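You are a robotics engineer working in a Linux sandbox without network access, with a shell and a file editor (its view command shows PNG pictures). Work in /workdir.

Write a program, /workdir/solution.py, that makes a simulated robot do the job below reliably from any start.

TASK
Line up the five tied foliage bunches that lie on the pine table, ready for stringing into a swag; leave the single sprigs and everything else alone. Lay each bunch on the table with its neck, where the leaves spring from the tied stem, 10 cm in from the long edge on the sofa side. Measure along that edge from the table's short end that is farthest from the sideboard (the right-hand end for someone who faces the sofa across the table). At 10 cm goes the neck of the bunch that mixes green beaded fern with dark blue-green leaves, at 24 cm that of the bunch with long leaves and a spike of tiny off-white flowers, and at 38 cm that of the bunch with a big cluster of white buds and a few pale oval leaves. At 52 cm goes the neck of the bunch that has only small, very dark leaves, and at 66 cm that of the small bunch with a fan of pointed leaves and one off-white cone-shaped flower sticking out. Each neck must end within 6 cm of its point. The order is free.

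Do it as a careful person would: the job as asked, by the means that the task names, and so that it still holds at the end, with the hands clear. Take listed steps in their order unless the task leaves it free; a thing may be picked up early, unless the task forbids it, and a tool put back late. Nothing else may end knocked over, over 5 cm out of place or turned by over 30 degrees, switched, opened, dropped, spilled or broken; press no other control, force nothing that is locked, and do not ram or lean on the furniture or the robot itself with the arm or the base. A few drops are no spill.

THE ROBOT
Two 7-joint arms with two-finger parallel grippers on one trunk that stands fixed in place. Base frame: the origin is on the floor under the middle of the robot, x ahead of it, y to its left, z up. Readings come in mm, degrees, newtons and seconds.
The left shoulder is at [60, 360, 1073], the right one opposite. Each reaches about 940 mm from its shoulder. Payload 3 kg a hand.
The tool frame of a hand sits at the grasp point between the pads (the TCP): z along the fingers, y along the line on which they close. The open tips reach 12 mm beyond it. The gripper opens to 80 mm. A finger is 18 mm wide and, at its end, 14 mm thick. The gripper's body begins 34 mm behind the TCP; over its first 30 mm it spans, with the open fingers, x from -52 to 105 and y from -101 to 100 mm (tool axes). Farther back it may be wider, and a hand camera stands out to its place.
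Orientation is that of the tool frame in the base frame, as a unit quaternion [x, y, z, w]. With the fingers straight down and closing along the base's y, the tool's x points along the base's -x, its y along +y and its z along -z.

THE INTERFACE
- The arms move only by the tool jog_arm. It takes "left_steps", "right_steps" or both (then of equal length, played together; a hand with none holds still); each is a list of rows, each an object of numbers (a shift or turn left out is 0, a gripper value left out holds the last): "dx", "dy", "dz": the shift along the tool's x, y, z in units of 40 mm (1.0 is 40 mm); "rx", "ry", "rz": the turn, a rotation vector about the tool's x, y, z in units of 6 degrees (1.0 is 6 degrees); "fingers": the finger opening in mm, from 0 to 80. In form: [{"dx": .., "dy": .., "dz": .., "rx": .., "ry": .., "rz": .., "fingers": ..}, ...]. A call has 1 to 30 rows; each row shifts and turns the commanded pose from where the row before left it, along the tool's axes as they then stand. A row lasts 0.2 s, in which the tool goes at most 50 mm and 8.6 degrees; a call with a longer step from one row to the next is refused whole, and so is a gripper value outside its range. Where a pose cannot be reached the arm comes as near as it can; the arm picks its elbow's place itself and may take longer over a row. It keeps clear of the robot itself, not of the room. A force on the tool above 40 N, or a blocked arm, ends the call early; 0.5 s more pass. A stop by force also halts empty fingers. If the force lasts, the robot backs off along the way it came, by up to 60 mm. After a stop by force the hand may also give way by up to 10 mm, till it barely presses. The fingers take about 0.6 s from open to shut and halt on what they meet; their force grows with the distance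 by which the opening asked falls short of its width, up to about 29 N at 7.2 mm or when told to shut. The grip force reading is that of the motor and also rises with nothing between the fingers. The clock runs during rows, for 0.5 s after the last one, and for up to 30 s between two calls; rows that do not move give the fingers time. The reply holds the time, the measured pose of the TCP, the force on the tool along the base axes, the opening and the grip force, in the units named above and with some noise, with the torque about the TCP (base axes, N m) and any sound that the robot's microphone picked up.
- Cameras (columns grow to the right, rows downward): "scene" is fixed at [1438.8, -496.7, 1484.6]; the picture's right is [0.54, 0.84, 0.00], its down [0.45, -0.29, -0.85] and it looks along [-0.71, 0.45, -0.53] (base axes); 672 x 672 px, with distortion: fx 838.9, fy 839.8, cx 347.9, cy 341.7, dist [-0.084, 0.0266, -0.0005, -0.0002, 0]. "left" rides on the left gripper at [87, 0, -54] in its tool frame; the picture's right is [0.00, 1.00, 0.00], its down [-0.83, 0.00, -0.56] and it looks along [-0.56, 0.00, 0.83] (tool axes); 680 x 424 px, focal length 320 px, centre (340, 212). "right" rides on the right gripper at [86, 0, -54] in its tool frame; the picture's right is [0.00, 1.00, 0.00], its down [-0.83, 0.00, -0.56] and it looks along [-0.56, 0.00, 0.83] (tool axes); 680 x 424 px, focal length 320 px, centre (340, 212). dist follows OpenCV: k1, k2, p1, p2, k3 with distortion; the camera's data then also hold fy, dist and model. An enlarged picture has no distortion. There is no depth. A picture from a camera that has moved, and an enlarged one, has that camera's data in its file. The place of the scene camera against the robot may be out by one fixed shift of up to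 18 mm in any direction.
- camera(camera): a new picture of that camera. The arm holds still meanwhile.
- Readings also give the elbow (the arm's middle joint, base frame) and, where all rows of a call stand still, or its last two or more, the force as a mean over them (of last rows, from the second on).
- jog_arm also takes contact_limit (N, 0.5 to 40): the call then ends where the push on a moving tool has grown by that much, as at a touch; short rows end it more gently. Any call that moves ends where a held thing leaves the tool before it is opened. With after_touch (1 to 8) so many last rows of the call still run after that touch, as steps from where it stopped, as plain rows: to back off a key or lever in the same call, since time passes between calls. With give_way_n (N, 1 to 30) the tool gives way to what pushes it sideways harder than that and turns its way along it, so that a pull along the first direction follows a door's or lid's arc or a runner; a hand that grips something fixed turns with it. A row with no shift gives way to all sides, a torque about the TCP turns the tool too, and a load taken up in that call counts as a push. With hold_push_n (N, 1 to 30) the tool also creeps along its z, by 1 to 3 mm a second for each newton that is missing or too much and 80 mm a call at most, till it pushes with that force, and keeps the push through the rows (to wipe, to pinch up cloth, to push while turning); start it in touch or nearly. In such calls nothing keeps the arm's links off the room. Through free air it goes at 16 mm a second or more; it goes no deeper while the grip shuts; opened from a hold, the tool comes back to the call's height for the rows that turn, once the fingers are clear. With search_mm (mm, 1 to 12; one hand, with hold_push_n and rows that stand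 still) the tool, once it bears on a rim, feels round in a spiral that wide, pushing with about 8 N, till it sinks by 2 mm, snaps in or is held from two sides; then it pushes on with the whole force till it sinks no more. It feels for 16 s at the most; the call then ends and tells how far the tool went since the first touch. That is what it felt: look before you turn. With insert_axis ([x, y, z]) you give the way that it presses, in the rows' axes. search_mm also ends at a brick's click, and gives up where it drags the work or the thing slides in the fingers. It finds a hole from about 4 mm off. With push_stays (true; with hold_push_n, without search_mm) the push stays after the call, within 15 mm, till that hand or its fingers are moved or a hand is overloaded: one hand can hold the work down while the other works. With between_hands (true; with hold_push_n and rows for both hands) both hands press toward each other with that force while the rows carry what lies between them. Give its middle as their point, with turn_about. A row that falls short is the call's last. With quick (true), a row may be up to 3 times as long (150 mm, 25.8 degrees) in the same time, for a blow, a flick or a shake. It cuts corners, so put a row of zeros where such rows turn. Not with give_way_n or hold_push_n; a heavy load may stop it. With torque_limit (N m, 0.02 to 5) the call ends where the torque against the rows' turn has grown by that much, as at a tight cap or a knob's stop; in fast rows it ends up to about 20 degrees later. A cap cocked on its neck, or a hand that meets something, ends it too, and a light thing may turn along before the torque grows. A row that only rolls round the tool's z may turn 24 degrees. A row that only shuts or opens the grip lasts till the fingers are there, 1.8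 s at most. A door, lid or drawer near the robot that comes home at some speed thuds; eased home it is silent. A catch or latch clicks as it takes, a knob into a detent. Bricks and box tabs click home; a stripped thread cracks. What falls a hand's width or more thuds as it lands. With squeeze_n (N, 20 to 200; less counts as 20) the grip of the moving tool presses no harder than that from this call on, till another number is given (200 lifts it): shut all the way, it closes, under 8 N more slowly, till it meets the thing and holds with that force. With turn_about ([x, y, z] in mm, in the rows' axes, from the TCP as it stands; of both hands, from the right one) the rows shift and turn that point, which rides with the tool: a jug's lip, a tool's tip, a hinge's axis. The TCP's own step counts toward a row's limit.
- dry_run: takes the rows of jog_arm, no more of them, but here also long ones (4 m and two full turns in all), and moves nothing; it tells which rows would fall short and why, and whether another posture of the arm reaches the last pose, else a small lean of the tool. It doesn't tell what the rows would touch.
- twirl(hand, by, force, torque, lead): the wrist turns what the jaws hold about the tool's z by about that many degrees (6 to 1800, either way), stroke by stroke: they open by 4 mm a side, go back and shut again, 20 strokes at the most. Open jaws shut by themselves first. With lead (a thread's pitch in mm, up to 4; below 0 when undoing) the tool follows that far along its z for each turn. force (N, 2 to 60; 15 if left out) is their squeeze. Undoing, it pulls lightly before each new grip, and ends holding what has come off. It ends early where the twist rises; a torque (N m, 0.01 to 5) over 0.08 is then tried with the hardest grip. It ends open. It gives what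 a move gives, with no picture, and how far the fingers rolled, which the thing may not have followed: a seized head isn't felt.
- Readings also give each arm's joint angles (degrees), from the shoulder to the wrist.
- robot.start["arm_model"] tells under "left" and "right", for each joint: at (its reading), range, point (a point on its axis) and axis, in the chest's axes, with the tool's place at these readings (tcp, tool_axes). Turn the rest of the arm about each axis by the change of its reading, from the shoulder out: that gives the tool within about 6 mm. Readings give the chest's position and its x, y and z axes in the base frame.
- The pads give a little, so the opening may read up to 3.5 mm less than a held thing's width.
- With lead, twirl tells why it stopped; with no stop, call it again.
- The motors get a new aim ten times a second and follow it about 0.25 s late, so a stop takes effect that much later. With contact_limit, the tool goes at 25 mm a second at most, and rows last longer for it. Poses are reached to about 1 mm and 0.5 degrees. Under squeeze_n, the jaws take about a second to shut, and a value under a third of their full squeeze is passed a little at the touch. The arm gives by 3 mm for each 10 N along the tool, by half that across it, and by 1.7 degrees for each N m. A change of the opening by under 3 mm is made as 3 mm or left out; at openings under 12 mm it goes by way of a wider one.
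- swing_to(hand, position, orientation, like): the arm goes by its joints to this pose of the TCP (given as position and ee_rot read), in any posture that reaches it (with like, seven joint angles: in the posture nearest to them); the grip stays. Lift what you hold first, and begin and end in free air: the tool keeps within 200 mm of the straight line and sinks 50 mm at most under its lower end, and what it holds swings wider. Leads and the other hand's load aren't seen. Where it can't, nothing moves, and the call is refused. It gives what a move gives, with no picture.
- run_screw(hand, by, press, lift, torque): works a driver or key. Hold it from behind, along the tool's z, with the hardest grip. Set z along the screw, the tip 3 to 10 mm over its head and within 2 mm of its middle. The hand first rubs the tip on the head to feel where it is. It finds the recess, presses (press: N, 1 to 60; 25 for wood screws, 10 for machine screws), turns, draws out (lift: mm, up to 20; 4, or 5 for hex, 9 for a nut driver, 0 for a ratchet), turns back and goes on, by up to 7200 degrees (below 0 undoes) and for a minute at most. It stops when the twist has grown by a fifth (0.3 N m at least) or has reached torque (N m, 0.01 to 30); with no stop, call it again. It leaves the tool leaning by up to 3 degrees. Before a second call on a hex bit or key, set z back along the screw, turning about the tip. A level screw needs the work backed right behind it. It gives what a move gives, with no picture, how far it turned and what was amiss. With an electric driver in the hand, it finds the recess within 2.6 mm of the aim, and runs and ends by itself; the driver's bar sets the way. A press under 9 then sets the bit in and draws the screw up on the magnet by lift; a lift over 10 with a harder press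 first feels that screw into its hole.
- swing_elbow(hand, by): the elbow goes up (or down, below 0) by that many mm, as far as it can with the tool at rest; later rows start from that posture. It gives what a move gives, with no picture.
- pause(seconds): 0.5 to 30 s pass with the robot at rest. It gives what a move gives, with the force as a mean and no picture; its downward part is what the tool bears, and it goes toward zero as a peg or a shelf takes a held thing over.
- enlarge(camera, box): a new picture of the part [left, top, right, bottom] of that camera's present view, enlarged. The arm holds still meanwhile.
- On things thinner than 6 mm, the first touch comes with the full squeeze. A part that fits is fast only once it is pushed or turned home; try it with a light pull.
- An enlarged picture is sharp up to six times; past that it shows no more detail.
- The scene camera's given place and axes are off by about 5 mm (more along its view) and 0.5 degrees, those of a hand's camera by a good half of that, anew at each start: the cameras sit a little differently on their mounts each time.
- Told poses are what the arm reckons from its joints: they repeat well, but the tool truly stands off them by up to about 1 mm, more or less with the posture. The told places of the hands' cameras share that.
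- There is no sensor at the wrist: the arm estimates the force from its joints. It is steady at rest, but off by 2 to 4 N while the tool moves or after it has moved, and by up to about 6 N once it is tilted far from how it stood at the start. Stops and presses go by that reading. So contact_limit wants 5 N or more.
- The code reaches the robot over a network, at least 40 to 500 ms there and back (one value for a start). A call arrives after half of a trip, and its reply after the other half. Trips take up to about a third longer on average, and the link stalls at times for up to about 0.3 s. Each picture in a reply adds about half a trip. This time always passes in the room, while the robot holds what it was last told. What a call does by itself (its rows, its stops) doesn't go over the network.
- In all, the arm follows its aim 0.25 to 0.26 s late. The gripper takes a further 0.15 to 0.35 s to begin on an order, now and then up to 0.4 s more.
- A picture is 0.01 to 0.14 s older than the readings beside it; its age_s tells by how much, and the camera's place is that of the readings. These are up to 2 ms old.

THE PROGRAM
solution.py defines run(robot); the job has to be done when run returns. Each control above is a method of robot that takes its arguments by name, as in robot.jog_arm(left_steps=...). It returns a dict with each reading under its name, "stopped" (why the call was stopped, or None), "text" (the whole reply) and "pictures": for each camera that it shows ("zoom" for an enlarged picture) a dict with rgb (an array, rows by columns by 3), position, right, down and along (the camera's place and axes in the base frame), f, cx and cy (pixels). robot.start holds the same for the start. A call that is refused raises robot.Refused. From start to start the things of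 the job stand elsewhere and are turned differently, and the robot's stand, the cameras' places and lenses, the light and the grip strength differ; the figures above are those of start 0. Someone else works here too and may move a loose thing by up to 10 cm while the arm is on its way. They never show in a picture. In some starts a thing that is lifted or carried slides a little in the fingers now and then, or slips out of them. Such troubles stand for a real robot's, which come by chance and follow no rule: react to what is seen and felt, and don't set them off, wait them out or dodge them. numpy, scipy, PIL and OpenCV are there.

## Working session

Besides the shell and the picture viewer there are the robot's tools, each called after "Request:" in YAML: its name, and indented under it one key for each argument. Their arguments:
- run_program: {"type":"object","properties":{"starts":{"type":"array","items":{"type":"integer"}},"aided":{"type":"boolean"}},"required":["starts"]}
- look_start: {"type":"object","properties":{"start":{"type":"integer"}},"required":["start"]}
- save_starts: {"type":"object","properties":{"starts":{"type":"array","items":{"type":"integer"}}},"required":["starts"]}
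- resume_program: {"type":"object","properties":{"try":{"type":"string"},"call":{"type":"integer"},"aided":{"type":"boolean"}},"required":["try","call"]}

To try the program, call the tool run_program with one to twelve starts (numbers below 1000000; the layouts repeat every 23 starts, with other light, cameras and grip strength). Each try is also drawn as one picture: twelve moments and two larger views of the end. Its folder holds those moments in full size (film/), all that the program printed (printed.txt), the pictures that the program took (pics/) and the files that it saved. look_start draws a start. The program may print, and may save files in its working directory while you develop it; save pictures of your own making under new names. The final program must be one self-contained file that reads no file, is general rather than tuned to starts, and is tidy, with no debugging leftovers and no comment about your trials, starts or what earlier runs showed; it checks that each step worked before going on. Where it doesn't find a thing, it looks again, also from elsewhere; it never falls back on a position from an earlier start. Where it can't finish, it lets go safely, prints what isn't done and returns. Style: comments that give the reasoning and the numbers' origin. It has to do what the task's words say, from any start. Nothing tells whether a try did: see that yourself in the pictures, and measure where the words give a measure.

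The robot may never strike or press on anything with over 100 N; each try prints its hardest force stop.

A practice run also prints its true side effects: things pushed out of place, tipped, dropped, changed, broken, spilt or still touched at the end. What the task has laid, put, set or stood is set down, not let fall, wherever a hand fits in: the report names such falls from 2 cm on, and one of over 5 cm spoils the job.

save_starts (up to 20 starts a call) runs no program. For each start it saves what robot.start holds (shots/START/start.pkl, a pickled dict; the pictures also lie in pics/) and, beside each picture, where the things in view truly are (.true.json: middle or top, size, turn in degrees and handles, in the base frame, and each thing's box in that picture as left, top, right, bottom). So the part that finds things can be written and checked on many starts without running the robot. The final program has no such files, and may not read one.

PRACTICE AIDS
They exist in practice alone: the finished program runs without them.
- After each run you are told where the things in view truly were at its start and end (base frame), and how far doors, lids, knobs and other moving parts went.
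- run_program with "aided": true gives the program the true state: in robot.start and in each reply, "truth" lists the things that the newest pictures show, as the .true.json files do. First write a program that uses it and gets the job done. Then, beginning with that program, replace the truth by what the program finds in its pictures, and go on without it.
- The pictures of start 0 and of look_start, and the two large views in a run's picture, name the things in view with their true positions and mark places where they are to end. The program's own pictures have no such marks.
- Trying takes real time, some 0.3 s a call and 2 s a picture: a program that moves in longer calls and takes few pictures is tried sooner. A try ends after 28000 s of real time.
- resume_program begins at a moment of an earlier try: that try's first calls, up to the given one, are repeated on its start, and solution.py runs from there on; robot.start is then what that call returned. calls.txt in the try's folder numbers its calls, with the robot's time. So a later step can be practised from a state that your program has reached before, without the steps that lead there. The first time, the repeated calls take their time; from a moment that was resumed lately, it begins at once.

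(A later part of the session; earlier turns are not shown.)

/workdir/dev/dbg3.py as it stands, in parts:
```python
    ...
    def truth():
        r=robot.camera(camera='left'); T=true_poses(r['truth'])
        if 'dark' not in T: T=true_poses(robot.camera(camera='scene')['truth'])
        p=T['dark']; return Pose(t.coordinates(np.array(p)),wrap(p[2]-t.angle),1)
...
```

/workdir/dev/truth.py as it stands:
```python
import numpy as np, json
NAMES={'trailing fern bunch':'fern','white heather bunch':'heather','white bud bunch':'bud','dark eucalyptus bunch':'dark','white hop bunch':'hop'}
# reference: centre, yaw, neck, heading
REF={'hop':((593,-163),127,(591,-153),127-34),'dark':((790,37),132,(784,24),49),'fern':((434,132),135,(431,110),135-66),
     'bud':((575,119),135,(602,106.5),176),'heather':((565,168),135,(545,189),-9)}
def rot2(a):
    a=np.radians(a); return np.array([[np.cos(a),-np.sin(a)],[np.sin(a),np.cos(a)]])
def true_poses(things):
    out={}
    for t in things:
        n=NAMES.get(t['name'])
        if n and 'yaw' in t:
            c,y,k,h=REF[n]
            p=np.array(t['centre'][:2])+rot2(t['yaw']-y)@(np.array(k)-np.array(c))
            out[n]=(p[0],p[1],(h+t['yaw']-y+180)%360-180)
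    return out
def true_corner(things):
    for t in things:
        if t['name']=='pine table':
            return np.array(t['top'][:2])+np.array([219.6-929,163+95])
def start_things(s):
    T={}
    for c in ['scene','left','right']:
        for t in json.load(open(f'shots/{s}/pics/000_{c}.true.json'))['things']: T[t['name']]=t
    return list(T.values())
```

Request:
run_program:
  starts: [119,122,125,128,133,134]

```text
start 119: the program ran to its end; ended at 262 s after 158 calls; force stops 1, the hardest at 40 N; side effects: none; picture: runs/024_start119/film.png
truly, at the start (base frame, mm): white hop bunch middle [661.0, -196.0, 725.0], turned 158.0 degrees; pine table top [964.0, -130.0, 720.0], turned 135.0 degrees; dark eucalyptus bunch middle [799.0, -7.0, 734.0], turned 135.0 degrees; white bud bunch middle [610.0, 84.0, 729.0], turned 135.0 degrees; trailing fern bunch middle [469.0, 97.0, 724.0], turned 135.0 degrees; white heather bunch middle [601.0, 133.0, 727.0], turned 135.0 degrees; main spray of the trailing fern bunch middle [528.0, 175.0, 724.0], turned to 1.3 degrees (shut 0.0, open 30.0); bead fern spray of the trailing fern bunch middle [509.0, 165.0, 728.0], turned to -0.4 degrees (shut 0.0, open 30.0); dark eucalyptus spray of the trailing fern bunch middle [474.0, 173.0, 732.0], turned to 1.3 degrees (shut 0.0, open 30.0); sage leaf spray of the white bud bunch middle [574.0, 116.0, 736.0], turned to 0.4 degrees (shut 0.0, open 30.0); leaf rosette of the white heather bunch middle [614.0, 124.0, 730.0], turned to -0.8 degrees (shut 0.0, open 30.0); willow leaf spray of the white heather bunch middle [685.0, 131.0, 728.0], turned to -0.2 degrees (shut 0.0, open 30.0); main spray of the white bud bunch middle [518.0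, 100.0, 731.0], turned to 3.7 degrees (shut 0.0, open 30.0); white bud spray of the white bud bunch middle [563.0, 67.0, 738.0], turned to -4.8 degrees (shut 0.0, open 30.0); main spray of the white heather bunch middle [687.0, 91.0, 729.0], turned to -0.3 degrees (shut 0.0, open 30.0); white hop spray of the white hop bunch middle [586.0, -145.0, 732.0], turned to -1.1 degrees (shut 0.0, open 30.0)
truly, at the end (base frame, mm): white hop bunch middle [789.0, -289.0, 725.0], turned 82.0 degrees; pine table top [964.0, -130.0, 720.0], turned 135.0 degrees; dark eucalyptus bunch middle [704.0, -165.0, 734.0], turned 125.0 degrees; white bud bunch middle [625.0, -66.0, 727.0], turned 8.0 degrees; trailing fern bunch middle [407.0, 137.0, 724.0], turned 119.0 degrees; white heather bunch middle [529.0, 22.0, 727.0], turned -172.0 degrees; white bud spray of the white bud bunch middle [641.0, -20.0, 740.0], turned to -4.8 degrees (shut 0.0, open 30.0); sage leaf spray of the white bud bunch middle [672.0, -57.0, 733.0], turned to -0.7 degrees (shut 0.0, open 30.0); main spray of the white bud bunch middle [693.0, -1.0, 731.0], turned to 1.4 degrees (shut 0.0, open 30.0); short piece of twine middle [583.0, -77.0, 721.0]; leaf rosette of the white heather bunch middle [543.0, 28.0, 730.0], turned to -1.2 degrees (shut 0.0, open 30.0); main spray of the white heather bunch middle [614.0, 67.0, 729.0], turned to -0.3 degrees (shut 0.0, open 30.0); willow leaf spray of the white heather bunch middle [581.0, 89.0, 728.0], turned to -0.2 degrees (shut 0.0, open 30.0); dark eucalyptus spray of the dark eucalyptus bunch middle [742.0, -140.0, 736.0], turned to -2.0 degrees (shut 0.0, open 30.0); main spray of the dark eucalyptus bunch middle [767.0, -120.0, 729.0], turned to -0.0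 degrees (shut 0.0, open 30.0); twine offcut middle [851.0, -67.0, 721.0]
truly, parts that move: main spray of the trailing fern bunch turns from 0 (shut) to 30 (open) degrees: 1.3 at the start, -5.4 to 2.1 on the way, 1.2 at the end; bead fern spray of the trailing fern bunch turns from 0 (shut) to 30 (open) degrees: -0.4 at the start, -2.9 to 0.1 on the way, -0.4 at the end; dark eucalyptus spray of the trailing fern bunch turns from 0 (shut) to 30 (open) degrees: 1.3 at the start, -2.2 to 1.3 on the way, 1.2 at the end; sage leaf spray of the white bud bunch turns from 0 (shut) to 30 (open) degrees: 0.4 at the start, -0.7 to 1.1 on the way, -0.7 at the end; leaf rosette of the white heather bunch turns from 0 (shut) to 30 (open) degrees: -0.8 at the start, -2.3 to -0.8 on the way, -1.2 at the end; willow leaf spray of the white heather bunch turns from 0 (shut) to 30 (open) degrees: -0.2 at the start, -5.7 to 0.4 on the way, -0.2 at the end; main spray of the white bud bunch turns from 0 (shut) to 30 (open) degrees: 3.7 at the start, -0.9 to 3.7 on the way, 1.4 at the end; white bud spray of the white bud bunch turns from 0 (shut) to 30 (open) degrees: -4.8 at the start, -4.8 to -3.6 on the way, -4.8 at the end
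Carry: cone flower bunch, right arm
Carry: dark leaf bunch, right arm
Sweep: white bud bunch, right arm
Carry: white bud bunch, right arm
Carry: fern bunch, right arm
Carry: flower spike bunch, right arm
Done: the neck of the fern bunch is 6 mm from its point
Done: the neck of the flower spike bunch is 2 mm from its point
Done: the neck of the white bud bunch is 5 mm from its point
Done: the neck of the dark leaf bunch is 5 mm from its point
Done: the neck of the cone flower bunch is 8 mm from its point

start 122: the program ran to its end; ended at 388 s after 197 calls; force stops 1, the hardest at 40 N; side effects: none; picture: runs/024_start122/film.png
truly, at the start (base frame, mm): white hop bunch middle [569.0, -230.0, 725.0], turned 135.0 degrees; pine table top [929.0, -165.0, 720.0], turned 135.0 degrees; dark eucalyptus bunch middle [800.0, 57.0, 734.0], turned 71.0 degrees; white bud bunch middle [575.0, 49.0, 729.0], turned 135.0 degrees; trailing fern bunch middle [434.0, 62.0, 724.0], turned 135.0 degrees; white heather bunch middle [565.0, 97.0, 727.0], turned 135.0 degrees; willow leaf spray of the white hop bunch middle [577.0, -171.0, 730.0], turned to -0.0 degrees (shut 0.0, open 30.0); main spray of the white hop bunch middle [583.0, -176.0, 724.0], turned to 0.4 degrees (shut 0.0, open 30.0); white hop spray of the white hop bunch middle [520.0, -153.0, 732.0], turned to -1.0 degrees (shut 0.0, open 30.0); leaf rosette of the white heather bunch middle [578.0, 89.0, 730.0], turned to -0.8 degrees (shut 0.0, open 30.0); main spray of the trailing fern bunch middle [493.0, 140.0, 724.0], turned to 1.3 degrees (shut 0.0, open 30.0); willow leaf spray of the white heather bunch middle [650.0, 96.0, 728.0], turned to -0.2 degrees (shut 0.0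, open 30.0); sage leaf spray of the white bud bunch middle [539.0, 80.0, 736.0], turned to 0.4 degrees (shut 0.0, open 30.0); short piece of twine middle [547.0, -108.0, 721.0]; bead fern spray of the trailing fern bunch middle [474.0, 130.0, 728.0], turned to -0.4 degrees (shut 0.0, open 30.0); dark eucalyptus spray of the trailing fern bunch middle [439.0, 137.0, 732.0], turned to 1.3 degrees (shut 0.0, open 30.0)
truly, at the end (base frame, mm): white hop bunch middle [755.0, -316.0, 725.0], turned 81.0 degrees; pine table top [929.0, -165.0, 720.0], turned 135.0 degrees; dark eucalyptus bunch middle [669.0, -196.0, 734.0], turned 125.0 degrees; white bud bunch middle [590.0, -94.0, 727.0], turned 9.0 degrees; trailing fern bunch middle [369.0, 106.0, 724.0], turned 118.0 degrees; white heather bunch middle [490.0, -9.0, 727.0], turned -171.0 degrees; white bud spray of the white bud bunch middle [605.0, -48.0, 740.0], turned to -4.8 degrees (shut 0.0, open 30.0); sage leaf spray of the white bud bunch middle [637.0, -85.0, 733.0], turned to -0.5 degrees (shut 0.0, open 30.0); main spray of the white bud bunch middle [657.0, -29.0, 731.0], turned to 1.5 degrees (shut 0.0, open 30.0); short piece of twine middle [548.0, -112.0, 721.0]; main spray of the white heather bunch middle [575.0, 36.0, 729.0], turned to -0.3 degrees (shut 0.0, open 30.0); leaf rosette of the white heather bunch middle [505.0, -4.0, 730.0], turned to -1.2 degrees (shut 0.0, open 30.0); willow leaf spray of the white heather bunch middle [542.0, 58.0, 728.0], turned to -0.2 degrees (shut 0.0, open 30.0); dark eucalyptus spray of the dark eucalyptus bunch middle [707.0, -171.0, 736.0], turned to -2.0 degrees (shut 0.0, open 30.0); main spray of the dark eucalyptus bunch middle [732.0, -150.0,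 729.0], turned to -0.0 degrees (shut 0.0, open 30.0); twine offcut middle [816.0, -102.0, 721.0]
truly, parts that move: willow leaf spray of the white hop bunch turns from 0 (shut) to 30 (open) degrees: -0 at the start, -2.1 to -0 on the way, -0.3 at the end; main spray of the white hop bunch turns from 0 (shut) to 30 (open) degrees: 0.4 at the start, -1.1 to 0.4 on the way, 0 at the end; white hop spray of the white hop bunch turns from 0 (shut) to 30 (open) degrees: -1 at the start, -2.3 to -1 on the way, -1.4 at the end; leaf rosette of the white heather bunch turns from 0 (shut) to 30 (open) degrees: -0.8 at the start, -2.4 to -0.8 on the way, -1.2 at the end; main spray of the trailing fern bunch turns from 0 (shut) to 30 (open) degrees: 1.3 at the start, -3.3 to 3.1 on the way, 1.4 at the end; willow leaf spray of the white heather bunch turns from 0 (shut) to 30 (open) degrees: -0.2 at the start, -5.7 to 0.4 on the way, -0.2 at the end; sage leaf spray of the white bud bunch turns from 0 (shut) to 30 (open) degrees: 0.4 at the start, -0.8 to 1.1 on the way, -0.5 at the end; bead fern spray of the trailing fern bunch turns from 0 (shut) to 30 (open) degrees: -0.4 at the start, -2.4 to 0.6 on the way, -0.3 at the end
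Carry: cone flower bunch, right arm
Sweep: white bud bunch, right arm
Carry: white bud bunch, right arm
Carry: fern bunch, right arm
Carry: flower spike bunch, right arm
Carry: dark leaf bunch, left arm
Carry: dark leaf bunch, right arm
Done: the neck of the fern bunch is 4 mm from its point
Done: the neck of the flower spike bunch is 2 mm from its point
Done: the neck of the white bud bunch is 6 mm from its point
Done: the neck of the dark leaf bunch is 2 mm from its point
Done: the neck of the cone flower bunch is 8 mm from its point

start 125: the program ran to its end; ended at 334 s after 206 calls; force stops 0; side effects: none; picture: runs/024_start125/film.png
truly, at the start (base frame, mm): white hop bunch middle [604.0, -194.0, 725.0], turned 135.0 degrees; pine table top [964.0, -130.0, 720.0], turned 135.0 degrees; dark eucalyptus bunch middle [808.0, 53.0, 734.0], turned 87.0 degrees; white bud bunch middle [610.0, 84.0, 729.0], turned 135.0 degrees; trailing fern bunch middle [469.0, 97.0, 724.0], turned 135.0 degrees; white heather bunch middle [601.0, 133.0, 727.0], turned 135.0 degrees; willow leaf spray of the white hop bunch middle [613.0, -136.0, 730.0], turned to -0.0 degrees (shut 0.0, open 30.0); white hop spray of the white hop bunch middle [555.0, -118.0, 732.0], turned to -1.0 degrees (shut 0.0, open 30.0); main spray of the white hop bunch middle [618.0, -140.0, 724.0], turned to 0.4 degrees (shut 0.0, open 30.0); short piece of twine middle [583.0, -73.0, 721.0]; main spray of the trailing fern bunch middle [528.0, 175.0, 724.0], turned to 1.3 degrees (shut 0.0, open 30.0); bead fern spray of the trailing fern bunch middle [509.0, 165.0, 728.0], turned to -0.4 degrees (shut 0.0, open 30.0); dark eucalyptus spray of the trailing fern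 bunch middle [474.0, 173.0, 732.0], turned to 1.3 degrees (shut 0.0, open 30.0); sage leaf spray of the white bud bunch middle [574.0, 116.0, 736.0], turned to 0.4 degrees (shut 0.0, open 30.0); leaf rosette of the white heather bunch middle [614.0, 124.0, 730.0], turned to -0.8 degrees (shut 0.0, open 30.0); main spray of the white bud bunch middle [518.0, 100.0, 731.0], turned to 3.7 degrees (shut 0.0, open 30.0)
truly, at the end (base frame, mm): white hop bunch middle [787.0, -279.0, 725.0], turned 81.0 degrees; pine table top [964.0, -130.0, 720.0], turned 135.0 degrees; dark eucalyptus bunch middle [702.0, -158.0, 734.0], turned 125.0 degrees; white bud bunch middle [621.0, -49.0, 727.0], turned 18.0 degrees; trailing fern bunch middle [407.0, 144.0, 724.0], turned 118.0 degrees; white heather bunch middle [526.0, 34.0, 727.0], turned -169.0 degrees; white bud spray of the white bud bunch middle [629.0, -1.0, 740.0], turned to -4.5 degrees (shut 0.0, open 30.0); sage leaf spray of the white bud bunch middle [666.0, -32.0, 733.0], turned to -0.6 degrees (shut 0.0, open 30.0); main spray of the white bud bunch middle [677.0, 25.0, 731.0], turned to 1.5 degrees (shut 0.0, open 30.0); short piece of twine middle [584.0, -76.0, 721.0]; leaf rosette of the white heather bunch middle [540.0, 40.0, 730.0], turned to -1.2 degrees (shut 0.0, open 30.0); main spray of the white heather bunch middle [609.0, 82.0, 729.0], turned to -0.3 degrees (shut 0.0, open 30.0); willow leaf spray of the white heather bunch middle [575.0, 102.0, 728.0], turned to -0.2 degrees (shut 0.0, open 30.0); dark eucalyptus spray of the dark eucalyptus bunch middle [741.0, -134.0, 736.0], turned to -2.0 degrees (shut 0.0, open 30.0); main spray of the dark eucalyptus bunch middle [766.0, -113.0, 729.0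], turned to -0.0 degrees (shut 0.0, open 30.0); twine offcut middle [851.0, -67.0, 721.0]
truly, parts that move: willow leaf spray of the white hop bunch turns from 0 (shut) to 30 (open) degrees: -0 at the start, -2.1 to -0 on the way, -0.3 at the end; white hop spray of the white hop bunch turns from 0 (shut) to 30 (open) degrees: -1 at the start, -2.3 to -1 on the way, -1.4 at the end; main spray of the white hop bunch turns from 0 (shut) to 30 (open) degrees: 0.4 at the start, -1.1 to 0.4 on the way, 0 at the end; main spray of the trailing fern bunch turns from 0 (shut) to 30 (open) degrees: 1.3 at the start, -6.5 to 1.3 on the way, 1.2 at the end; bead fern spray of the trailing fern bunch turns from 0 (shut) to 30 (open) degrees: -0.4 at the start, -2.9 to -0.4 on the way, -0.4 at the end; dark eucalyptus spray of the trailing fern bunch turns from 0 (shut) to 30 (open) degrees: 1.3 at the start, -2.9 to 1.3 on the way, 1.2 at the end; sage leaf spray of the white bud bunch turns from 0 (shut) to 30 (open) degrees: 0.4 at the start, -0.7 to 1 on the way, -0.6 at the end; leaf rosette of the white heather bunch turns from 0 (shut) to 30 (open) degrees: -0.8 at the start, -2.4 to -0.8 on the way, -1.2 at the end
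Carry: cone flower bunch, right arm
Sweep: white bud bunch, right arm
Carry: white bud bunch, right arm
Carry: fern bunch, right arm
  That did not work: stopped in row 4 (right hand): the held thing left the tool; the commanded pose is now the measured one
Carry: flower spike bunch, right arm
Carry: dark leaf bunch, right arm
  That did not work: stopped in row 6 (right hand): the held thing left the tool; the commanded pose is now the measured one
Drag: dark leaf bunch, right arm
Carry: dark leaf bunch, right arm
Done: the neck of the fern bunch is 2 mm from its point
Done: the neck of the flower spike bunch is 2 mm from its point
Done: the neck of the white bud bunch is 9 mm from its point
Done: the neck of the dark leaf bunch is 2 mm from its point
Done: the neck of the cone flower bunch is 6 mm from its point

start 128: the program ran to its end; ended at 338 s after 191 calls; force stops 0; side effects: none; picture: runs/024_start128/film.png
truly, at the start (base frame, mm): white hop bunch middle [533.0, -194.0, 725.0], turned 135.0 degrees; pine table top [894.0, -130.0, 720.0], turned 135.0 degrees; dark eucalyptus bunch middle [826.0, 8.0, 734.0], turned -176.0 degrees; white bud bunch middle [539.0, 84.0, 729.0], turned 135.0 degrees; trailing fern bunch middle [398.0, 97.0, 724.0], turned 135.0 degrees; white heather bunch middle [530.0, 133.0, 727.0], turned 135.0 degrees; leaf rosette of the white heather bunch middle [543.0, 124.0, 730.0], turned to -0.8 degrees (shut 0.0, open 30.0); sage leaf spray of the white bud bunch middle [504.0, 116.0, 736.0], turned to 0.4 degrees (shut 0.0, open 30.0); willow leaf spray of the white heather bunch middle [614.0, 131.0, 728.0], turned to -0.2 degrees (shut 0.0, open 30.0); main spray of the trailing fern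 bunch middle [458.0, 175.0, 724.0], turned to 1.3 degrees (shut 0.0, open 30.0); bead fern spray of the trailing fern bunch middle [439.0, 165.0, 728.0], turned to -0.4 degrees (shut 0.0, open 30.0); main spray of the white heather bunch middle [617.0, 91.0, 729.0], turned to -0.3 degrees (shut 0.0, open 30.0); dark eucalyptus spray of the trailing fern bunch middle [403.0, 173.0, 732.0], turned to 1.3 degrees (shut 0.0, open 30.0); white bud spray of the white bud bunch middle [493.0, 67.0, 738.0], turned to -4.8 degrees (shut 0.0, open 30.0); main spray of the white bud bunch middle [447.0, 100.0, 731.0], turned to 3.7 degrees (shut 0.0, open 30.0); willow leaf spray of the white hop bunch middle [542.0, -136.0, 730.0], turned to -0.0 degrees (shut 0.0, open 30.0)
truly, at the end (base frame, mm): white hop bunch middle [715.0, -284.0, 725.0], turned 80.0 degrees; pine table top [894.0, -130.0, 720.0], turned 135.0 degrees; dark eucalyptus bunch middle [630.0, -164.0, 734.0], turned 125.0 degrees; white bud bunch middle [551.0, -62.0, 727.0], turned 8.0 degrees; trailing fern bunch middle [334.0, 141.0, 724.0], turned 119.0 degrees; white heather bunch middle [452.0, 25.0, 727.0], turned -170.0 degrees; white bud spray of the white bud bunch middle [567.0, -16.0, 740.0], turned to -4.8 degrees (shut 0.0, open 30.0); sage leaf spray of the white bud bunch middle [598.0, -54.0, 733.0], turned to -0.6 degrees (shut 0.0, open 30.0); main spray of the white bud bunch middle [619.0, 1.0, 731.0], turned to 1.6 degrees (shut 0.0, open 30.0); short piece of twine middle [513.0, -77.0, 721.0]; leaf rosette of the white heather bunch middle [466.0, 31.0, 730.0], turned to -1.2 degrees (shut 0.0, open 30.0); main spray of the white heather bunch middle [536.0, 72.0, 729.0], turned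 to -0.3 degrees (shut 0.0, open 30.0); willow leaf spray of the white heather bunch middle [501.0, 94.0, 728.0], turned to -0.2 degrees (shut 0.0, open 30.0); dark eucalyptus spray of the dark eucalyptus bunch middle [668.0, -139.0, 736.0], turned to -2.0 degrees (shut 0.0, open 30.0); main spray of the dark eucalyptus bunch middle [693.0, -118.0, 729.0], turned to -0.0 degrees (shut 0.0, open 30.0); twine offcut middle [783.0, -68.0, 721.0]
truly, parts that move: leaf rosette of the white heather bunch turns from 0 (shut) to 30 (open) degrees: -0.8 at the start, -2.3 to -0.8 on the way, -1.2 at the end; sage leaf spray of the white bud bunch turns from 0 (shut) to 30 (open) degrees: 0.4 at the start, -0.7 to 1 on the way, -0.6 at the end; willow leaf spray of the white heather bunch turns from 0 (shut) to 30 (open) degrees: -0.2 at the start, -5.7 to -0.2 on the way, -0.2 at the end; main spray of the trailing fern bunch turns from 0 (shut) to 30 (open) degrees: 1.3 at the start, -7.7 to 1.5 on the way, 1.3 at the end; bead fern spray of the trailing fern bunch turns from 0 (shut) to 30 (open) degrees: -0.4 at the start, -2.8 to -0.3 on the way, -0.4 at the end; main spray of the white heather bunch turns from 0 (shut) to 30 (open) degrees: -0.3 at the start, -1.8 to 2.2 on the way, -0.3 at the end; dark eucalyptus spray of the trailing fern bunch turns from 0 (shut) to 30 (open) degrees: 1.3 at the start, -5.4 to 1.3 on the way, 1.3 at the end; white bud spray of the white bud bunch turns from 0 (shut) to 30 (open) degrees: -4.8 at the start, -4.8 to -3.6 on the way, -4.8 at the end
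Carry: cone flower bunch, right arm
Sweep: white bud bunch, right arm
Carry: white bud bunch, right arm
Carry: fern bunch, right arm
Carry: flower spike bunch, right arm
Drag: dark leaf bunch, left arm
Carry: dark leaf bunch, right arm
Done: the neck of the fern bunch is 7 mm from its point
Done: the neck of the flower spike bunch is 6 mm from its point
Done: the neck of the white bud bunch is 3 mm from its point
Done: the neck of the dark leaf bunch is 4 mm from its point
Done: the neck of the cone flower bunch is 5 mm from its point

start 133: the program ran to its end; ended at 341 s after 199 calls; force stops 0; side effects: none; picture: runs/024_start133/film.png
truly, at the start (base frame, mm): white hop bunch middle [604.0, -194.0, 725.0], turned 135.0 degrees; pine table top [964.0, -130.0, 720.0], turned 135.0 degrees; dark eucalyptus bunch middle [831.0, 71.0, 734.0], turned 74.0 degrees; white bud bunch middle [610.0, 84.0, 729.0], turned 136.0 degrees; trailing fern bunch middle [463.0, 129.0, 724.0], turned 131.0 degrees; white heather bunch middle [601.0, 133.0, 727.0], turned 135.0 degrees; sage leaf spray of the white bud bunch middle [574.0, 116.0, 736.0], turned to -0.3 degrees (shut 0.0, open 30.0); leaf rosette of the white heather bunch middle [614.0, 124.0, 730.0], turned to -0.8 degrees (shut 0.0, open 30.0); main spray of the trailing fern bunch middle [527.0, 204.0, 724.0], turned to 1.2 degrees (shut 0.0, open 30.0); bead fern spray of the trailing fern bunch middle [508.0, 195.0, 728.0], turned to -0.4 degrees (shut 0.0, open 30.0); willow leaf spray of the white heather bunch middle [685.0, 131.0, 728.0], turned to -0.2 degrees (shut 0.0, open 30.0); white bud spray of the white bud bunch middle [564.0, 67.0, 739.0], turned to -4.7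 degrees (shut 0.0, open 30.0); white hop spray of the white hop bunch middle [555.0, -118.0, 732.0], turned to -1.0 degrees (shut 0.0, open 30.0); dark eucalyptus spray of the trailing fern bunch middle [473.0, 205.0, 732.0], turned to 1.2 degrees (shut 0.0, open 30.0); main spray of the white bud bunch middle [518.0, 99.0, 729.0], turned to 1.7 degrees (shut 0.0, open 30.0); main spray of the white heather bunch middle [687.0, 91.0, 729.0], turned to -0.3 degrees (shut 0.0, open 30.0)
truly, at the end (base frame, mm): white hop bunch middle [791.0, -280.0, 725.0], turned 81.0 degrees; pine table top [964.0, -130.0, 720.0], turned 135.0 degrees; dark eucalyptus bunch middle [707.0, -158.0, 734.0], turned 125.0 degrees; white bud bunch middle [625.0, -58.0, 727.0], turned 9.0 degrees; trailing fern bunch middle [408.0, 145.0, 724.0], turned 119.0 degrees; white heather bunch middle [530.0, 29.0, 727.0], turned -172.0 degrees; white bud spray of the white bud bunch middle [641.0, -12.0, 740.0], turned to -4.8 degrees (shut 0.0, open 30.0); sage leaf spray of the white bud bunch middle [672.0, -49.0, 733.0], turned to -0.6 degrees (shut 0.0, open 30.0); main spray of the white bud bunch middle [693.0, 7.0, 731.0], turned to 1.6 degrees (shut 0.0, open 30.0); short piece of twine middle [583.0, -77.0, 721.0]; leaf rosette of the white heather bunch middle [544.0, 34.0, 730.0], turned to -1.2 degrees (shut 0.0, open 30.0); main spray of the white heather bunch middle [615.0, 73.0, 729.0], turned to -0.3 degrees (shut 0.0, open 30.0); willow leaf spray of the white heather bunch middle [581.0, 96.0, 728.0], turned to -0.2 degrees (shut 0.0, open 30.0); dark eucalyptus spray of the dark eucalyptus bunch middle [746.0, -133.0, 736.0], turned to -2.0 degrees (shut 0.0, open 30.0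); main spray of the dark eucalyptus bunch middle [770.0, -113.0, 729.0], turned to -0.0 degrees (shut 0.0, open 30.0); twine offcut middle [851.0, -67.0, 721.0]
truly, parts that move: sage leaf spray of the white bud bunch turns from 0 (shut) to 30 (open) degrees: -0.3 at the start, -0.8 to 0.2 on the way, -0.6 at the end; leaf rosette of the white heather bunch turns from 0 (shut) to 30 (open) degrees: -0.8 at the start, -1.6 to -0.8 on the way, -1.2 at the end; main spray of the trailing fern bunch turns from 0 (shut) to 30 (open) degrees: 1.2 at the start, -0.9 to 2 on the way, 1.3 at the end; bead fern spray of the trailing fern bunch turns from 0 (shut) to 30 (open) degrees: -0.4 at the start, -2.7 to 0 on the way, -0.4 at the end; willow leaf spray of the white heather bunch turns from 0 (shut) to 30 (open) degrees: -0.2 at the start, -5.7 to -0.2 on the way, -0.2 at the end; white bud spray of the white bud bunch turns from 0 (shut) to 30 (open) degrees: -4.7 at the start, -4.8 to -4.1 on the way, -4.8 at the end; white hop spray of the white hop bunch turns from 0 (shut) to 30 (open) degrees: -1 at the start, -2.3 to -1 on the way, -1.4 at the end; dark eucalyptus spray of the trailing fern bunch turns from 0 (shut) to 30 (open) degrees: 1.2 at the start, -5.4 to 1.5 on the way, 1.3 at the end
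Carry: cone flower bunch, right arm
Sweep: white bud bunch, right arm
Carry: white bud bunch, right arm
Carry: fern bunch, right arm
Carry: flower spike bunch, right arm
Carry: dark leaf bunch, left arm
Carry: dark leaf bunch, right arm
Done: the neck of the fern bunch is 7 mm from its point
Done: the neck of the flower spike bunch is 5 mm from its point
Done: the neck of the white bud bunch is 5 mm from its point
Done: the neck of the dark leaf bunch is 5 mm from its point
Done: the neck of the cone flower bunch is 8 mm from its point

start 134: the program ran to its end; ended at 341 s after 203 calls; force stops 0; side effects: none; picture: runs/024_start134/film.png
truly, at the start (base frame, mm): white hop bunch middle [579.0, -198.0, 725.0], turned 96.0 degrees; pine table top [929.0, -165.0, 720.0], turned 135.0 degrees; dark eucalyptus bunch middle [851.0, 5.0, 734.0], turned -179.0 degrees; white bud bunch middle [575.0, 49.0, 729.0], turned 135.0 degrees; trailing fern bunch middle [434.0, 62.0, 724.0], turned 135.0 degrees; white heather bunch middle [565.0, 97.0, 727.0], turned 135.0 degrees; willow leaf spray of the white heather bunch middle [650.0, 96.0, 728.0], turned to -0.2 degrees (shut 0.0, open 30.0); leaf rosette of the white heather bunch middle [578.0, 89.0, 730.0], turned to -0.8 degrees (shut 0.0, open 30.0); main spray of the trailing fern bunch middle [493.0, 140.0, 724.0], turned to 1.3 degrees (shut 0.0, open 30.0); sage leaf spray of the white bud bunch middle [539.0, 80.0, 736.0], turned to 0.4 degrees (shut 0.0, open 30.0); willow leaf spray of the white hop bunch middle [622.0, -158.0, 730.0], turned to 0.2 degrees (shut 0.0, open 30.0); bead fern spray of the trailing fern bunch middle [474.0, 130.0, 728.0], turned to -0.4 degrees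 (shut 0.0, open 30.0); main spray of the white hop bunch middle [624.0, -165.0, 724.0], turned to 0.4 degrees (shut 0.0, open 30.0); main spray of the white heather bunch middle [652.0, 56.0, 729.0], turned to -0.3 degrees (shut 0.0, open 30.0); dark eucalyptus spray of the trailing fern bunch middle [439.0, 137.0, 732.0], turned to 1.3 degrees (shut 0.0, open 30.0); white bud spray of the white bud bunch middle [528.0, 32.0, 738.0], turned to -4.8 degrees (shut 0.0, open 30.0)
truly, at the end (base frame, mm): white hop bunch middle [756.0, -323.0, 725.0], turned 81.0 degrees; pine table top [929.0, -165.0, 720.0], turned 135.0 degrees; dark eucalyptus bunch middle [671.0, -201.0, 734.0], turned 125.0 degrees; white bud bunch middle [592.0, -101.0, 727.0], turned 9.0 degrees; trailing fern bunch middle [374.0, 102.0, 724.0], turned 120.0 degrees; white heather bunch middle [494.0, -16.0, 727.0], turned -172.0 degrees; white bud spray of the white bud bunch middle [608.0, -55.0, 740.0], turned to -4.8 degrees (shut 0.0, open 30.0); sage leaf spray of the white bud bunch middle [639.0, -92.0, 733.0], turned to -0.6 degrees (shut 0.0, open 30.0); main spray of the white bud bunch middle [660.0, -36.0, 731.0], turned to 1.5 degrees (shut 0.0, open 30.0); short piece of twine middle [549.0, -112.0, 721.0]; main spray of the white heather bunch middle [579.0, 28.0, 729.0], turned to -0.3 degrees (shut 0.0, open 30.0); leaf rosette of the white heather bunch middle [508.0, -11.0, 730.0], turned to -1.2 degrees (shut 0.0, open 30.0); willow leaf spray of the white heather bunch middle [546.0, 51.0, 728.0], turned to -0.2 degrees (shut 0.0, open 30.0); dark eucalyptus spray of the dark eucalyptus bunch middle [709.0, -176.0, 736.0], turned to -2.0 degrees (shut 0.0, open 30.0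); main spray of the dark eucalyptus bunch middle [734.0, -155.0, 729.0], turned to -0.0 degrees (shut 0.0, open 30.0); twine offcut middle [816.0, -102.0, 721.0]
truly, parts that move: willow leaf spray of the white heather bunch turns from 0 (shut) to 30 (open) degrees: -0.2 at the start, -5.8 to -0.2 on the way, -0.2 at the end; leaf rosette of the white heather bunch turns from 0 (shut) to 30 (open) degrees: -0.8 at the start, -2.3 to -0.8 on the way, -1.2 at the end; main spray of the trailing fern bunch turns from 0 (shut) to 30 (open) degrees: 1.3 at the start, -7.7 to 1.4 on the way, 1.2 at the end; sage leaf spray of the white bud bunch turns from 0 (shut) to 30 (open) degrees: 0.4 at the start, -0.7 to 1.1 on the way, -0.6 at the end; willow leaf spray of the white hop bunch turns from 0 (shut) to 30 (open) degrees: 0.2 at the start, -2.1 to 0.3 on the way, 0.2 at the end; bead fern spray of the trailing fern bunch turns from 0 (shut) to 30 (open) degrees: -0.4 at the start, -2.7 to -0.3 on the way, -0.4 at the end; main spray of the white hop bunch turns from 0 (shut) to 30 (open) degrees: 0.4 at the start, -1.1 to 0.6 on the way, 0.4 at the end; main spray of the white heather bunch turns from 0 (shut) to 30 (open) degrees: -0.3 at the start, -1.9 to 2.2 on the way, -0.3 at the end
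Carry: cone flower bunch, right arm
Sweep: white bud bunch, right arm
Carry: white bud bunch, right arm
Carry: fern bunch, right arm
Carry: flower spike bunch, right arm
Drag: dark leaf bunch, left arm
Drag: dark leaf bunch, left arm
Carry: dark leaf bunch, right arm
Done: the neck of the fern bunch is 2 mm from its point
Done: the neck of the flower spike bunch is 4 mm from its point
Done: the neck of the white bud bunch is 4 mm from its point
Done: the neck of the dark leaf bunch is 2 mm from its point
Done: the neck of the cone flower bunch is 6 mm from its point
```

```bash
cd /workdir && cat > dev/ver.py <<'E'
import sys; exec(open('dev/truth.py').read())
G={'hop':660,'dark':520,'bud':380,'fern':100,'heather':240}
INV={v:k for k,v in NAMES.items()}
def ver(s,top,*ends):
    "ends: hop, dark, bud, fern, heather as (x,y,yaw)"
    c=np.array(top)+[-709.4,258]
    P=true_poses([dict(name=INV[n],centre=e[:2],yaw=e[2]) for n,e in zip(G,ends)])
    print(s,*['%s %.0f'%(n,np.linalg.norm(np.array(P[n][:2])-(c+rot2(-45)@[G[n],100]))) for n in G])
E
python3 - <<'E'
exec(open('/workdir/dev/ver.py').read())
ver(119,(964,-130),(789,-289,82),(704,-165,125),(625,-66,8),(407,137,119),(529,22,-172))
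ver(122,(929,-165),(755,-316,81),(669,-196,125),(590,-94,9),(369,106,118),(490,-9,-171))
ver(125,(964,-130),(787,-279,81),(702,-158,125),(621,-49,18),(407,144,118),(526,34,-169))
ver(128,(894,-130),(715,-284,80),(630,-164,125),(551,-62,8),(334,141,119),(452,25,-170))
ver(133,(964,-130),(791,-280,81),(707,-158,125),(625,-58,9),(408,145,119),(530,29,-172))
ver(134,(929,-165),(756,-323,81),(671,-201,125),(592,-101,9),(374,102,120),(494,-16,-172))
E
```

```text
119 hop 13 dark 9 bud 11 fern 12 heather 12
122 hop 6 dark 5 bud 6 fern 7 heather 7
125 hop 3 dark 2 bud 4 fern 4 heather 2
128 hop 8 dark 7 bud 6 fern 7 heather 9
133 hop 6 dark 7 bud 6 fern 4 heather 7
134 hop 13 dark 11 bud 13 fern 12 heather 14
```

View /workdir/runs/024_start125/film.png

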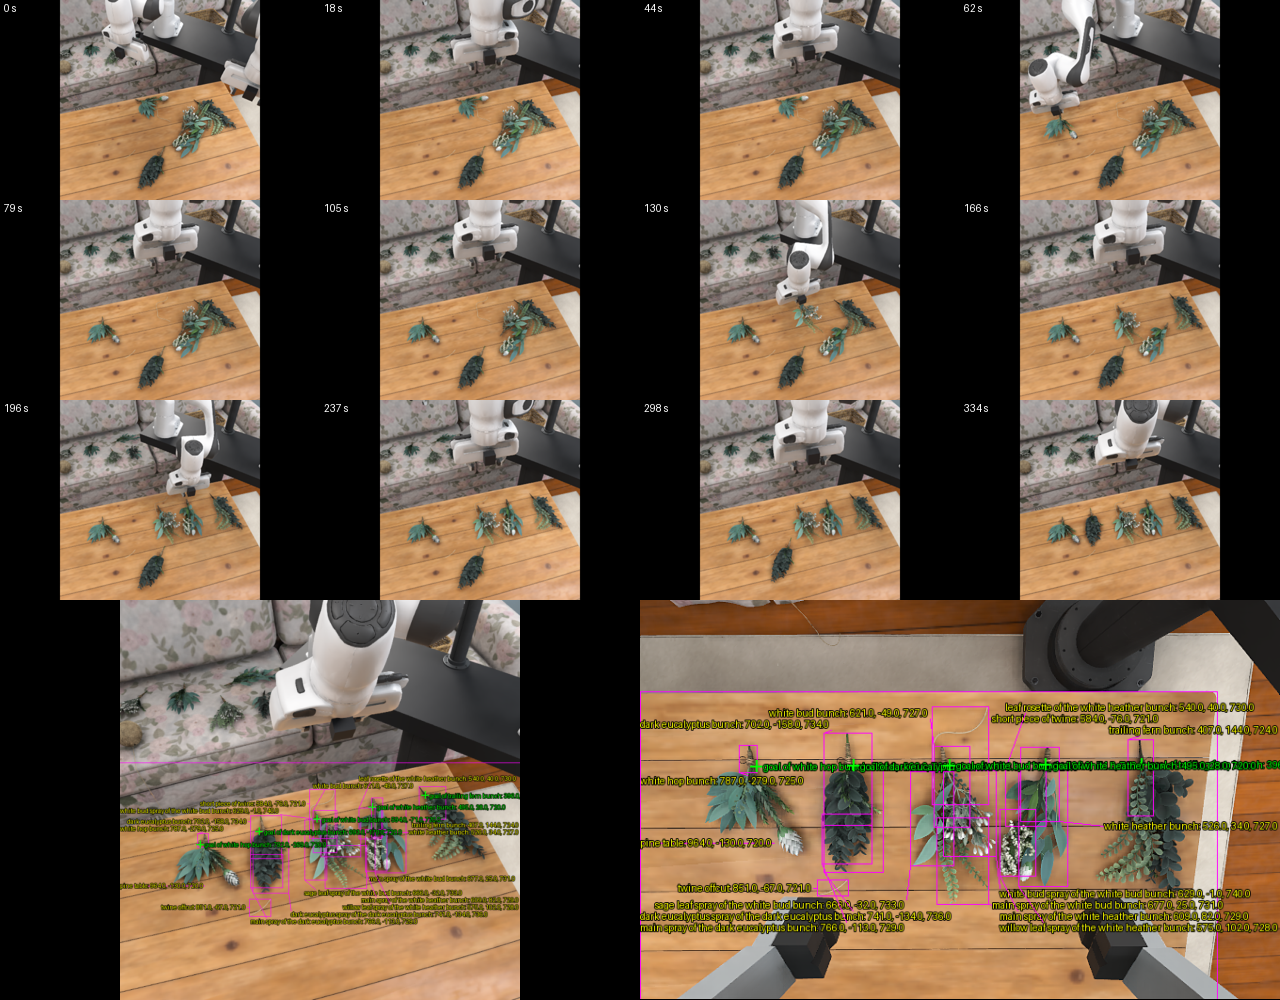

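Request:
run_program:
  starts: [231,233,235,245,246,250,251,4606]

```text
start 231: the program ran to its end; ended at 443 s after 272 calls; force stops 0; side effects: none; picture: runs/025_start231/film.png
truly, at the start (base frame, mm): white hop bunch middle [584.0, -146.0, 725.0], turned 163.0 degrees; pine table top [964.0, -130.0, 720.0], turned 135.0 degrees; dark eucalyptus bunch middle [794.0, 43.0, 734.0], turned 60.0 degrees; white bud bunch middle [610.0, 84.0, 729.0], turned 135.0 degrees; trailing fern bunch middle [469.0, 97.0, 724.0], turned 135.0 degrees; white heather bunch middle [601.0, 133.0, 727.0], turned 135.0 degrees; white hop spray of the white hop bunch middle [505.0, -101.0, 732.0], turned to -0.5 degrees (shut 0.0, open 30.0); willow leaf spray of the white hop bunch middle [564.0, -90.0, 730.0], turned to -0.3 degrees (shut 0.0, open 30.0); main spray of the white hop bunch middle [571.0, -91.0, 725.0], turned to 0.6 degrees (shut 0.0, open 30.0); sage leaf spray of the white bud bunch middle [574.0, 116.0, 736.0], turned to 0.4 degrees (shut 0.0, open 30.0); main spray of the trailing fern bunch middle [528.0, 175.0, 724.0], turned to 1.3 degrees (shut 0.0, open 30.0); leaf rosette of the white heather bunch middle [614.0, 124.0, 730.0], turned to -0.8 degrees (shut 0.0, open 30.0); bead fern spray of the trailing fern bunch middle [509.0, 165.0, 728.0], turned to -0.4 degrees (shut 0.0, open 30.0); short piece of twine middle [583.0, -73.0, 721.0]; dark eucalyptus spray of the trailing fern bunch middle [474.0, 173.0, 732.0], turned to 1.3 degrees (shut 0.0, open 30.0); willow leaf spray of the white heather bunch middle [685.0, 131.0, 728.0], turned to -0.2 degrees (shut 0.0, open 30.0)
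truly, at the end (base frame, mm): white hop bunch middle [791.0, -286.0, 725.0], turned 83.0 degrees; pine table top [964.0, -130.0, 720.0], turned 135.0 degrees; dark eucalyptus bunch middle [704.0, -165.0, 734.0], turned 124.0 degrees; white bud bunch middle [605.0, -90.0, 727.0], turned 4.0 degrees; trailing fern bunch middle [410.0, 141.0, 724.0], turned 119.0 degrees; white heather bunch middle [531.0, 25.0, 727.0], turned -170.0 degrees; white bud spray of the white bud bunch middle [624.0, -45.0, 740.0], turned to -4.4 degrees (shut 0.0, open 30.0); sage leaf spray of the white bud bunch middle [653.0, -85.0, 733.0], turned to -0.9 degrees (shut 0.0, open 30.0); main spray of the white bud bunch middle [678.0, -31.0, 731.0], turned to 1.1 degrees (shut 0.0, open 30.0); short piece of twine middle [583.0, -76.0, 721.0]; leaf rosette of the white heather bunch middle [545.0, 31.0, 730.0], turned to -1.2 degrees (shut 0.0, open 30.0); main spray of the white heather bunch middle [615.0, 72.0, 729.0], turned to -0.3 degrees (shut 0.0, open 30.0); willow leaf spray of the white heather bunch middle [581.0, 93.0, 728.0], turned to -0.2 degrees (shut 0.0, open 30.0); dark eucalyptus spray of the dark eucalyptus bunch middle [743.0, -141.0, 736.0], turned to -2.0 degrees (shut 0.0, open 30.0); main spray of the dark eucalyptus bunch middle [768.0, -121.0, 729.0], turned to -0.0 degrees (shut 0.0, open 30.0); twine offcut middle [851.0, -67.0, 721.0]
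truly, parts that move: white hop spray of the white hop bunch turns from 0 (shut) to 30 (open) degrees: -0.5 at the start, -2.3 to -0.5 on the way, -1 at the end; willow leaf spray of the white hop bunch turns from 0 (shut) to 30 (open) degrees: -0.3 at the start, -2.1 to -0.1 on the way, -0.1 at the end; main spray of the white hop bunch turns from 0 (shut) to 30 (open) degrees: 0.6 at the start, -1.2 to 0.6 on the way, 0.4 at the end; sage leaf spray of the white bud bunch turns from 0 (shut) to 30 (open) degrees: 0.4 at the start, -1.2 to 1 on the way, -0.9 at the end; main spray of the trailing fern bunch turns from 0 (shut) to 30 (open) degrees: 1.3 at the start, -3.2 to 3.7 on the way, 1.5 at the end; leaf rosette of the white heather bunch turns from 0 (shut) to 30 (open) degrees: -0.8 at the start, -2.4 to -0.8 on the way, -1.2 at the end; bead fern spray of the trailing fern bunch turns from 0 (shut) to 30 (open) degrees: -0.4 at the start, -2.3 to 1 on the way, -0.2 at the end; dark eucalyptus spray of the trailing fern bunch turns from 0 (shut) to 30 (open) degrees: 1.3 at the start, -0 to 2.7 on the way, 1.4 at the end
Carry: cone flower bunch, right arm
Sweep: white bud bunch, right arm
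Carry: white bud bunch, right arm
Carry: fern bunch, right arm
Carry: flower spike bunch, right arm
Sweep: dark leaf bunch, left arm
Carry: dark leaf bunch, left arm
Carry: dark leaf bunch, right arm
  That did not work: the fingers landed on something
Carry: dark leaf bunch, right arm
  That did not work: the fingers landed on something
Carry: dark leaf bunch, right arm
  That did not work: the fingers landed on something
Carry: dark leaf bunch, right arm
Done: the neck of the fern bunch is 2 mm from its point
Done: the neck of the flower spike bunch is 1 mm from its point
Done: the neck of the white bud bunch is 29 mm from its point
Done: the neck of the dark leaf bunch is 2 mm from its point
Done: the neck of the cone flower bunch is 5 mm from its point

start 233: the program ran to its end; ended at 353 s after 202 calls; force stops 0; side effects: none; picture: runs/025_start233/film.png
truly, at the start (base frame, mm): white hop bunch middle [687.0, -202.0, 725.0], turned 170.0 degrees; pine table top [1000.0, -165.0, 720.0], turned 135.0 degrees; dark eucalyptus bunch middle [875.0, 52.0, 734.0], turned 76.0 degrees; white bud bunch middle [645.0, 49.0, 729.0], turned 135.0 degrees; trailing fern bunch middle [504.0, 62.0, 724.0], turned 135.0 degrees; white heather bunch middle [636.0, 97.0, 727.0], turned 135.0 degrees; sage leaf spray of the white bud bunch middle [610.0, 80.0, 736.0], turned to 0.4 degrees (shut 0.0, open 30.0); main spray of the trailing fern bunch middle [564.0, 140.0, 724.0], turned to 1.3 degrees (shut 0.0, open 30.0); bead fern spray of the trailing fern bunch middle [545.0, 130.0, 728.0], turned to -0.4 degrees (shut 0.0, open 30.0); leaf rosette of the white heather bunch middle [649.0, 89.0, 730.0], turned to -0.8 degrees (shut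 0.0, open 30.0); dark eucalyptus spray of the trailing fern bunch middle [510.0, 137.0, 732.0], turned to 1.3 degrees (shut 0.0, open 30.0); main spray of the white bud bunch middle [553.0, 65.0, 731.0], turned to 3.7 degrees (shut 0.0, open 30.0); white bud spray of the white bud bunch middle [599.0, 32.0, 738.0], turned to -4.8 degrees (shut 0.0, open 30.0); white hop spray of the white hop bunch middle [603.0, -168.0, 732.0], turned to -0.6 degrees (shut 0.0, open 30.0); willow leaf spray of the white heather bunch middle [721.0, 96.0, 728.0], turned to -0.2 degrees (shut 0.0, open 30.0); main spray of the white heather bunch middle [723.0, 56.0, 729.0], turned to -0.3 degrees (shut 0.0, open 30.0)
truly, at the end (base frame, mm): white hop bunch middle [820.0, -322.0, 725.0], turned 82.0 degrees; pine table top [1000.0, -165.0, 720.0], turned 135.0 degrees; dark eucalyptus bunch middle [736.0, -199.0, 734.0], turned 125.0 degrees; white bud bunch middle [657.0, -97.0, 727.0], turned 6.0 degrees; trailing fern bunch middle [442.0, 107.0, 724.0], turned 119.0 degrees; white heather bunch middle [563.0, -8.0, 727.0], turned -170.0 degrees; white bud spray of the white bud bunch middle [674.0, -52.0, 740.0], turned to -4.8 degrees (shut 0.0, open 30.0); sage leaf spray of the white bud bunch middle [704.0, -91.0, 733.0], turned to -0.6 degrees (shut 0.0, open 30.0); main spray of the white bud bunch middle [727.0, -36.0, 731.0], turned to 1.6 degrees (shut 0.0, open 30.0); short piece of twine middle [620.0, -112.0, 721.0]; leaf rosette of the white heather bunch middle [577.0, -3.0, 730.0], turned to -1.1 degrees (shut 0.0, open 30.0); main spray of the white heather bunch middle [647.0, 38.0, 729.0], turned to -0.3 degrees (shut 0.0, open 30.0); willow leaf spray of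 the white heather bunch middle [613.0, 59.0, 728.0], turned to -0.2 degrees (shut 0.0, open 30.0); dark eucalyptus spray of the dark eucalyptus bunch middle [775.0, -175.0, 736.0], turned to -2.0 degrees (shut 0.0, open 30.0); main spray of the dark eucalyptus bunch middle [800.0, -154.0, 729.0], turned to -0.0 degrees (shut 0.0, open 30.0); twine offcut middle [887.0, -102.0, 721.0]
truly, parts that move: sage leaf spray of the white bud bunch turns from 0 (shut) to 30 (open) degrees: 0.4 at the start, -0.6 to 1.1 on the way, -0.6 at the end; main spray of the trailing fern bunch turns from 0 (shut) to 30 (open) degrees: 1.3 at the start, -0.9 to 2.5 on the way, 1.7 at the end; bead fern spray of the trailing fern bunch turns from 0 (shut) to 30 (open) degrees: -0.4 at the start, -2.9 to 0.3 on the way, -0.2 at the end; leaf rosette of the white heather bunch turns from 0 (shut) to 30 (open) degrees: -0.8 at the start, -2.3 to -0.8 on the way, -1.1 at the end; dark eucalyptus spray of the trailing fern bunch turns from 0 (shut) to 30 (open) degrees: 1.3 at the start, -5.4 to 1.9 on the way, 1.5 at the end; main spray of the white bud bunch turns from 0 (shut) to 30 (open) degrees: 3.7 at the start, -0.9 to 3.7 on the way, 1.6 at the end; white bud spray of the white bud bunch turns from 0 (shut) to 30 (open) degrees: -4.8 at the start, -4.8 to -3.5 on the way, -4.8 at the end; white hop spray of the white hop bunch turns from 0 (shut) to 30 (open) degrees: -0.6 at the start, -2.3 to -0.5 on the way, -0.6 at the end
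Carry: cone flower bunch, right arm
Sweep: white bud bunch, right arm
Carry: white bud bunch, right arm
Carry: fern bunch, right arm
Carry: flower spike bunch, right arm
Carry: dark leaf bunch, left arm
Carry: dark leaf bunch, right arm
Done: the neck of the fern bunch is 2 mm from its point
Done: the neck of the flower spike bunch is 2 mm from its point
Done: the neck of the white bud bunch is 3 mm from its point
Done: the neck of the dark leaf bunch is 2 mm from its point
Done: the neck of the cone flower bunch is 9 mm from its point

start 235: the program ran to its end; ended at 247 s after 156 calls; force stops 0; side effects: none; picture: runs/025_start235/film.png
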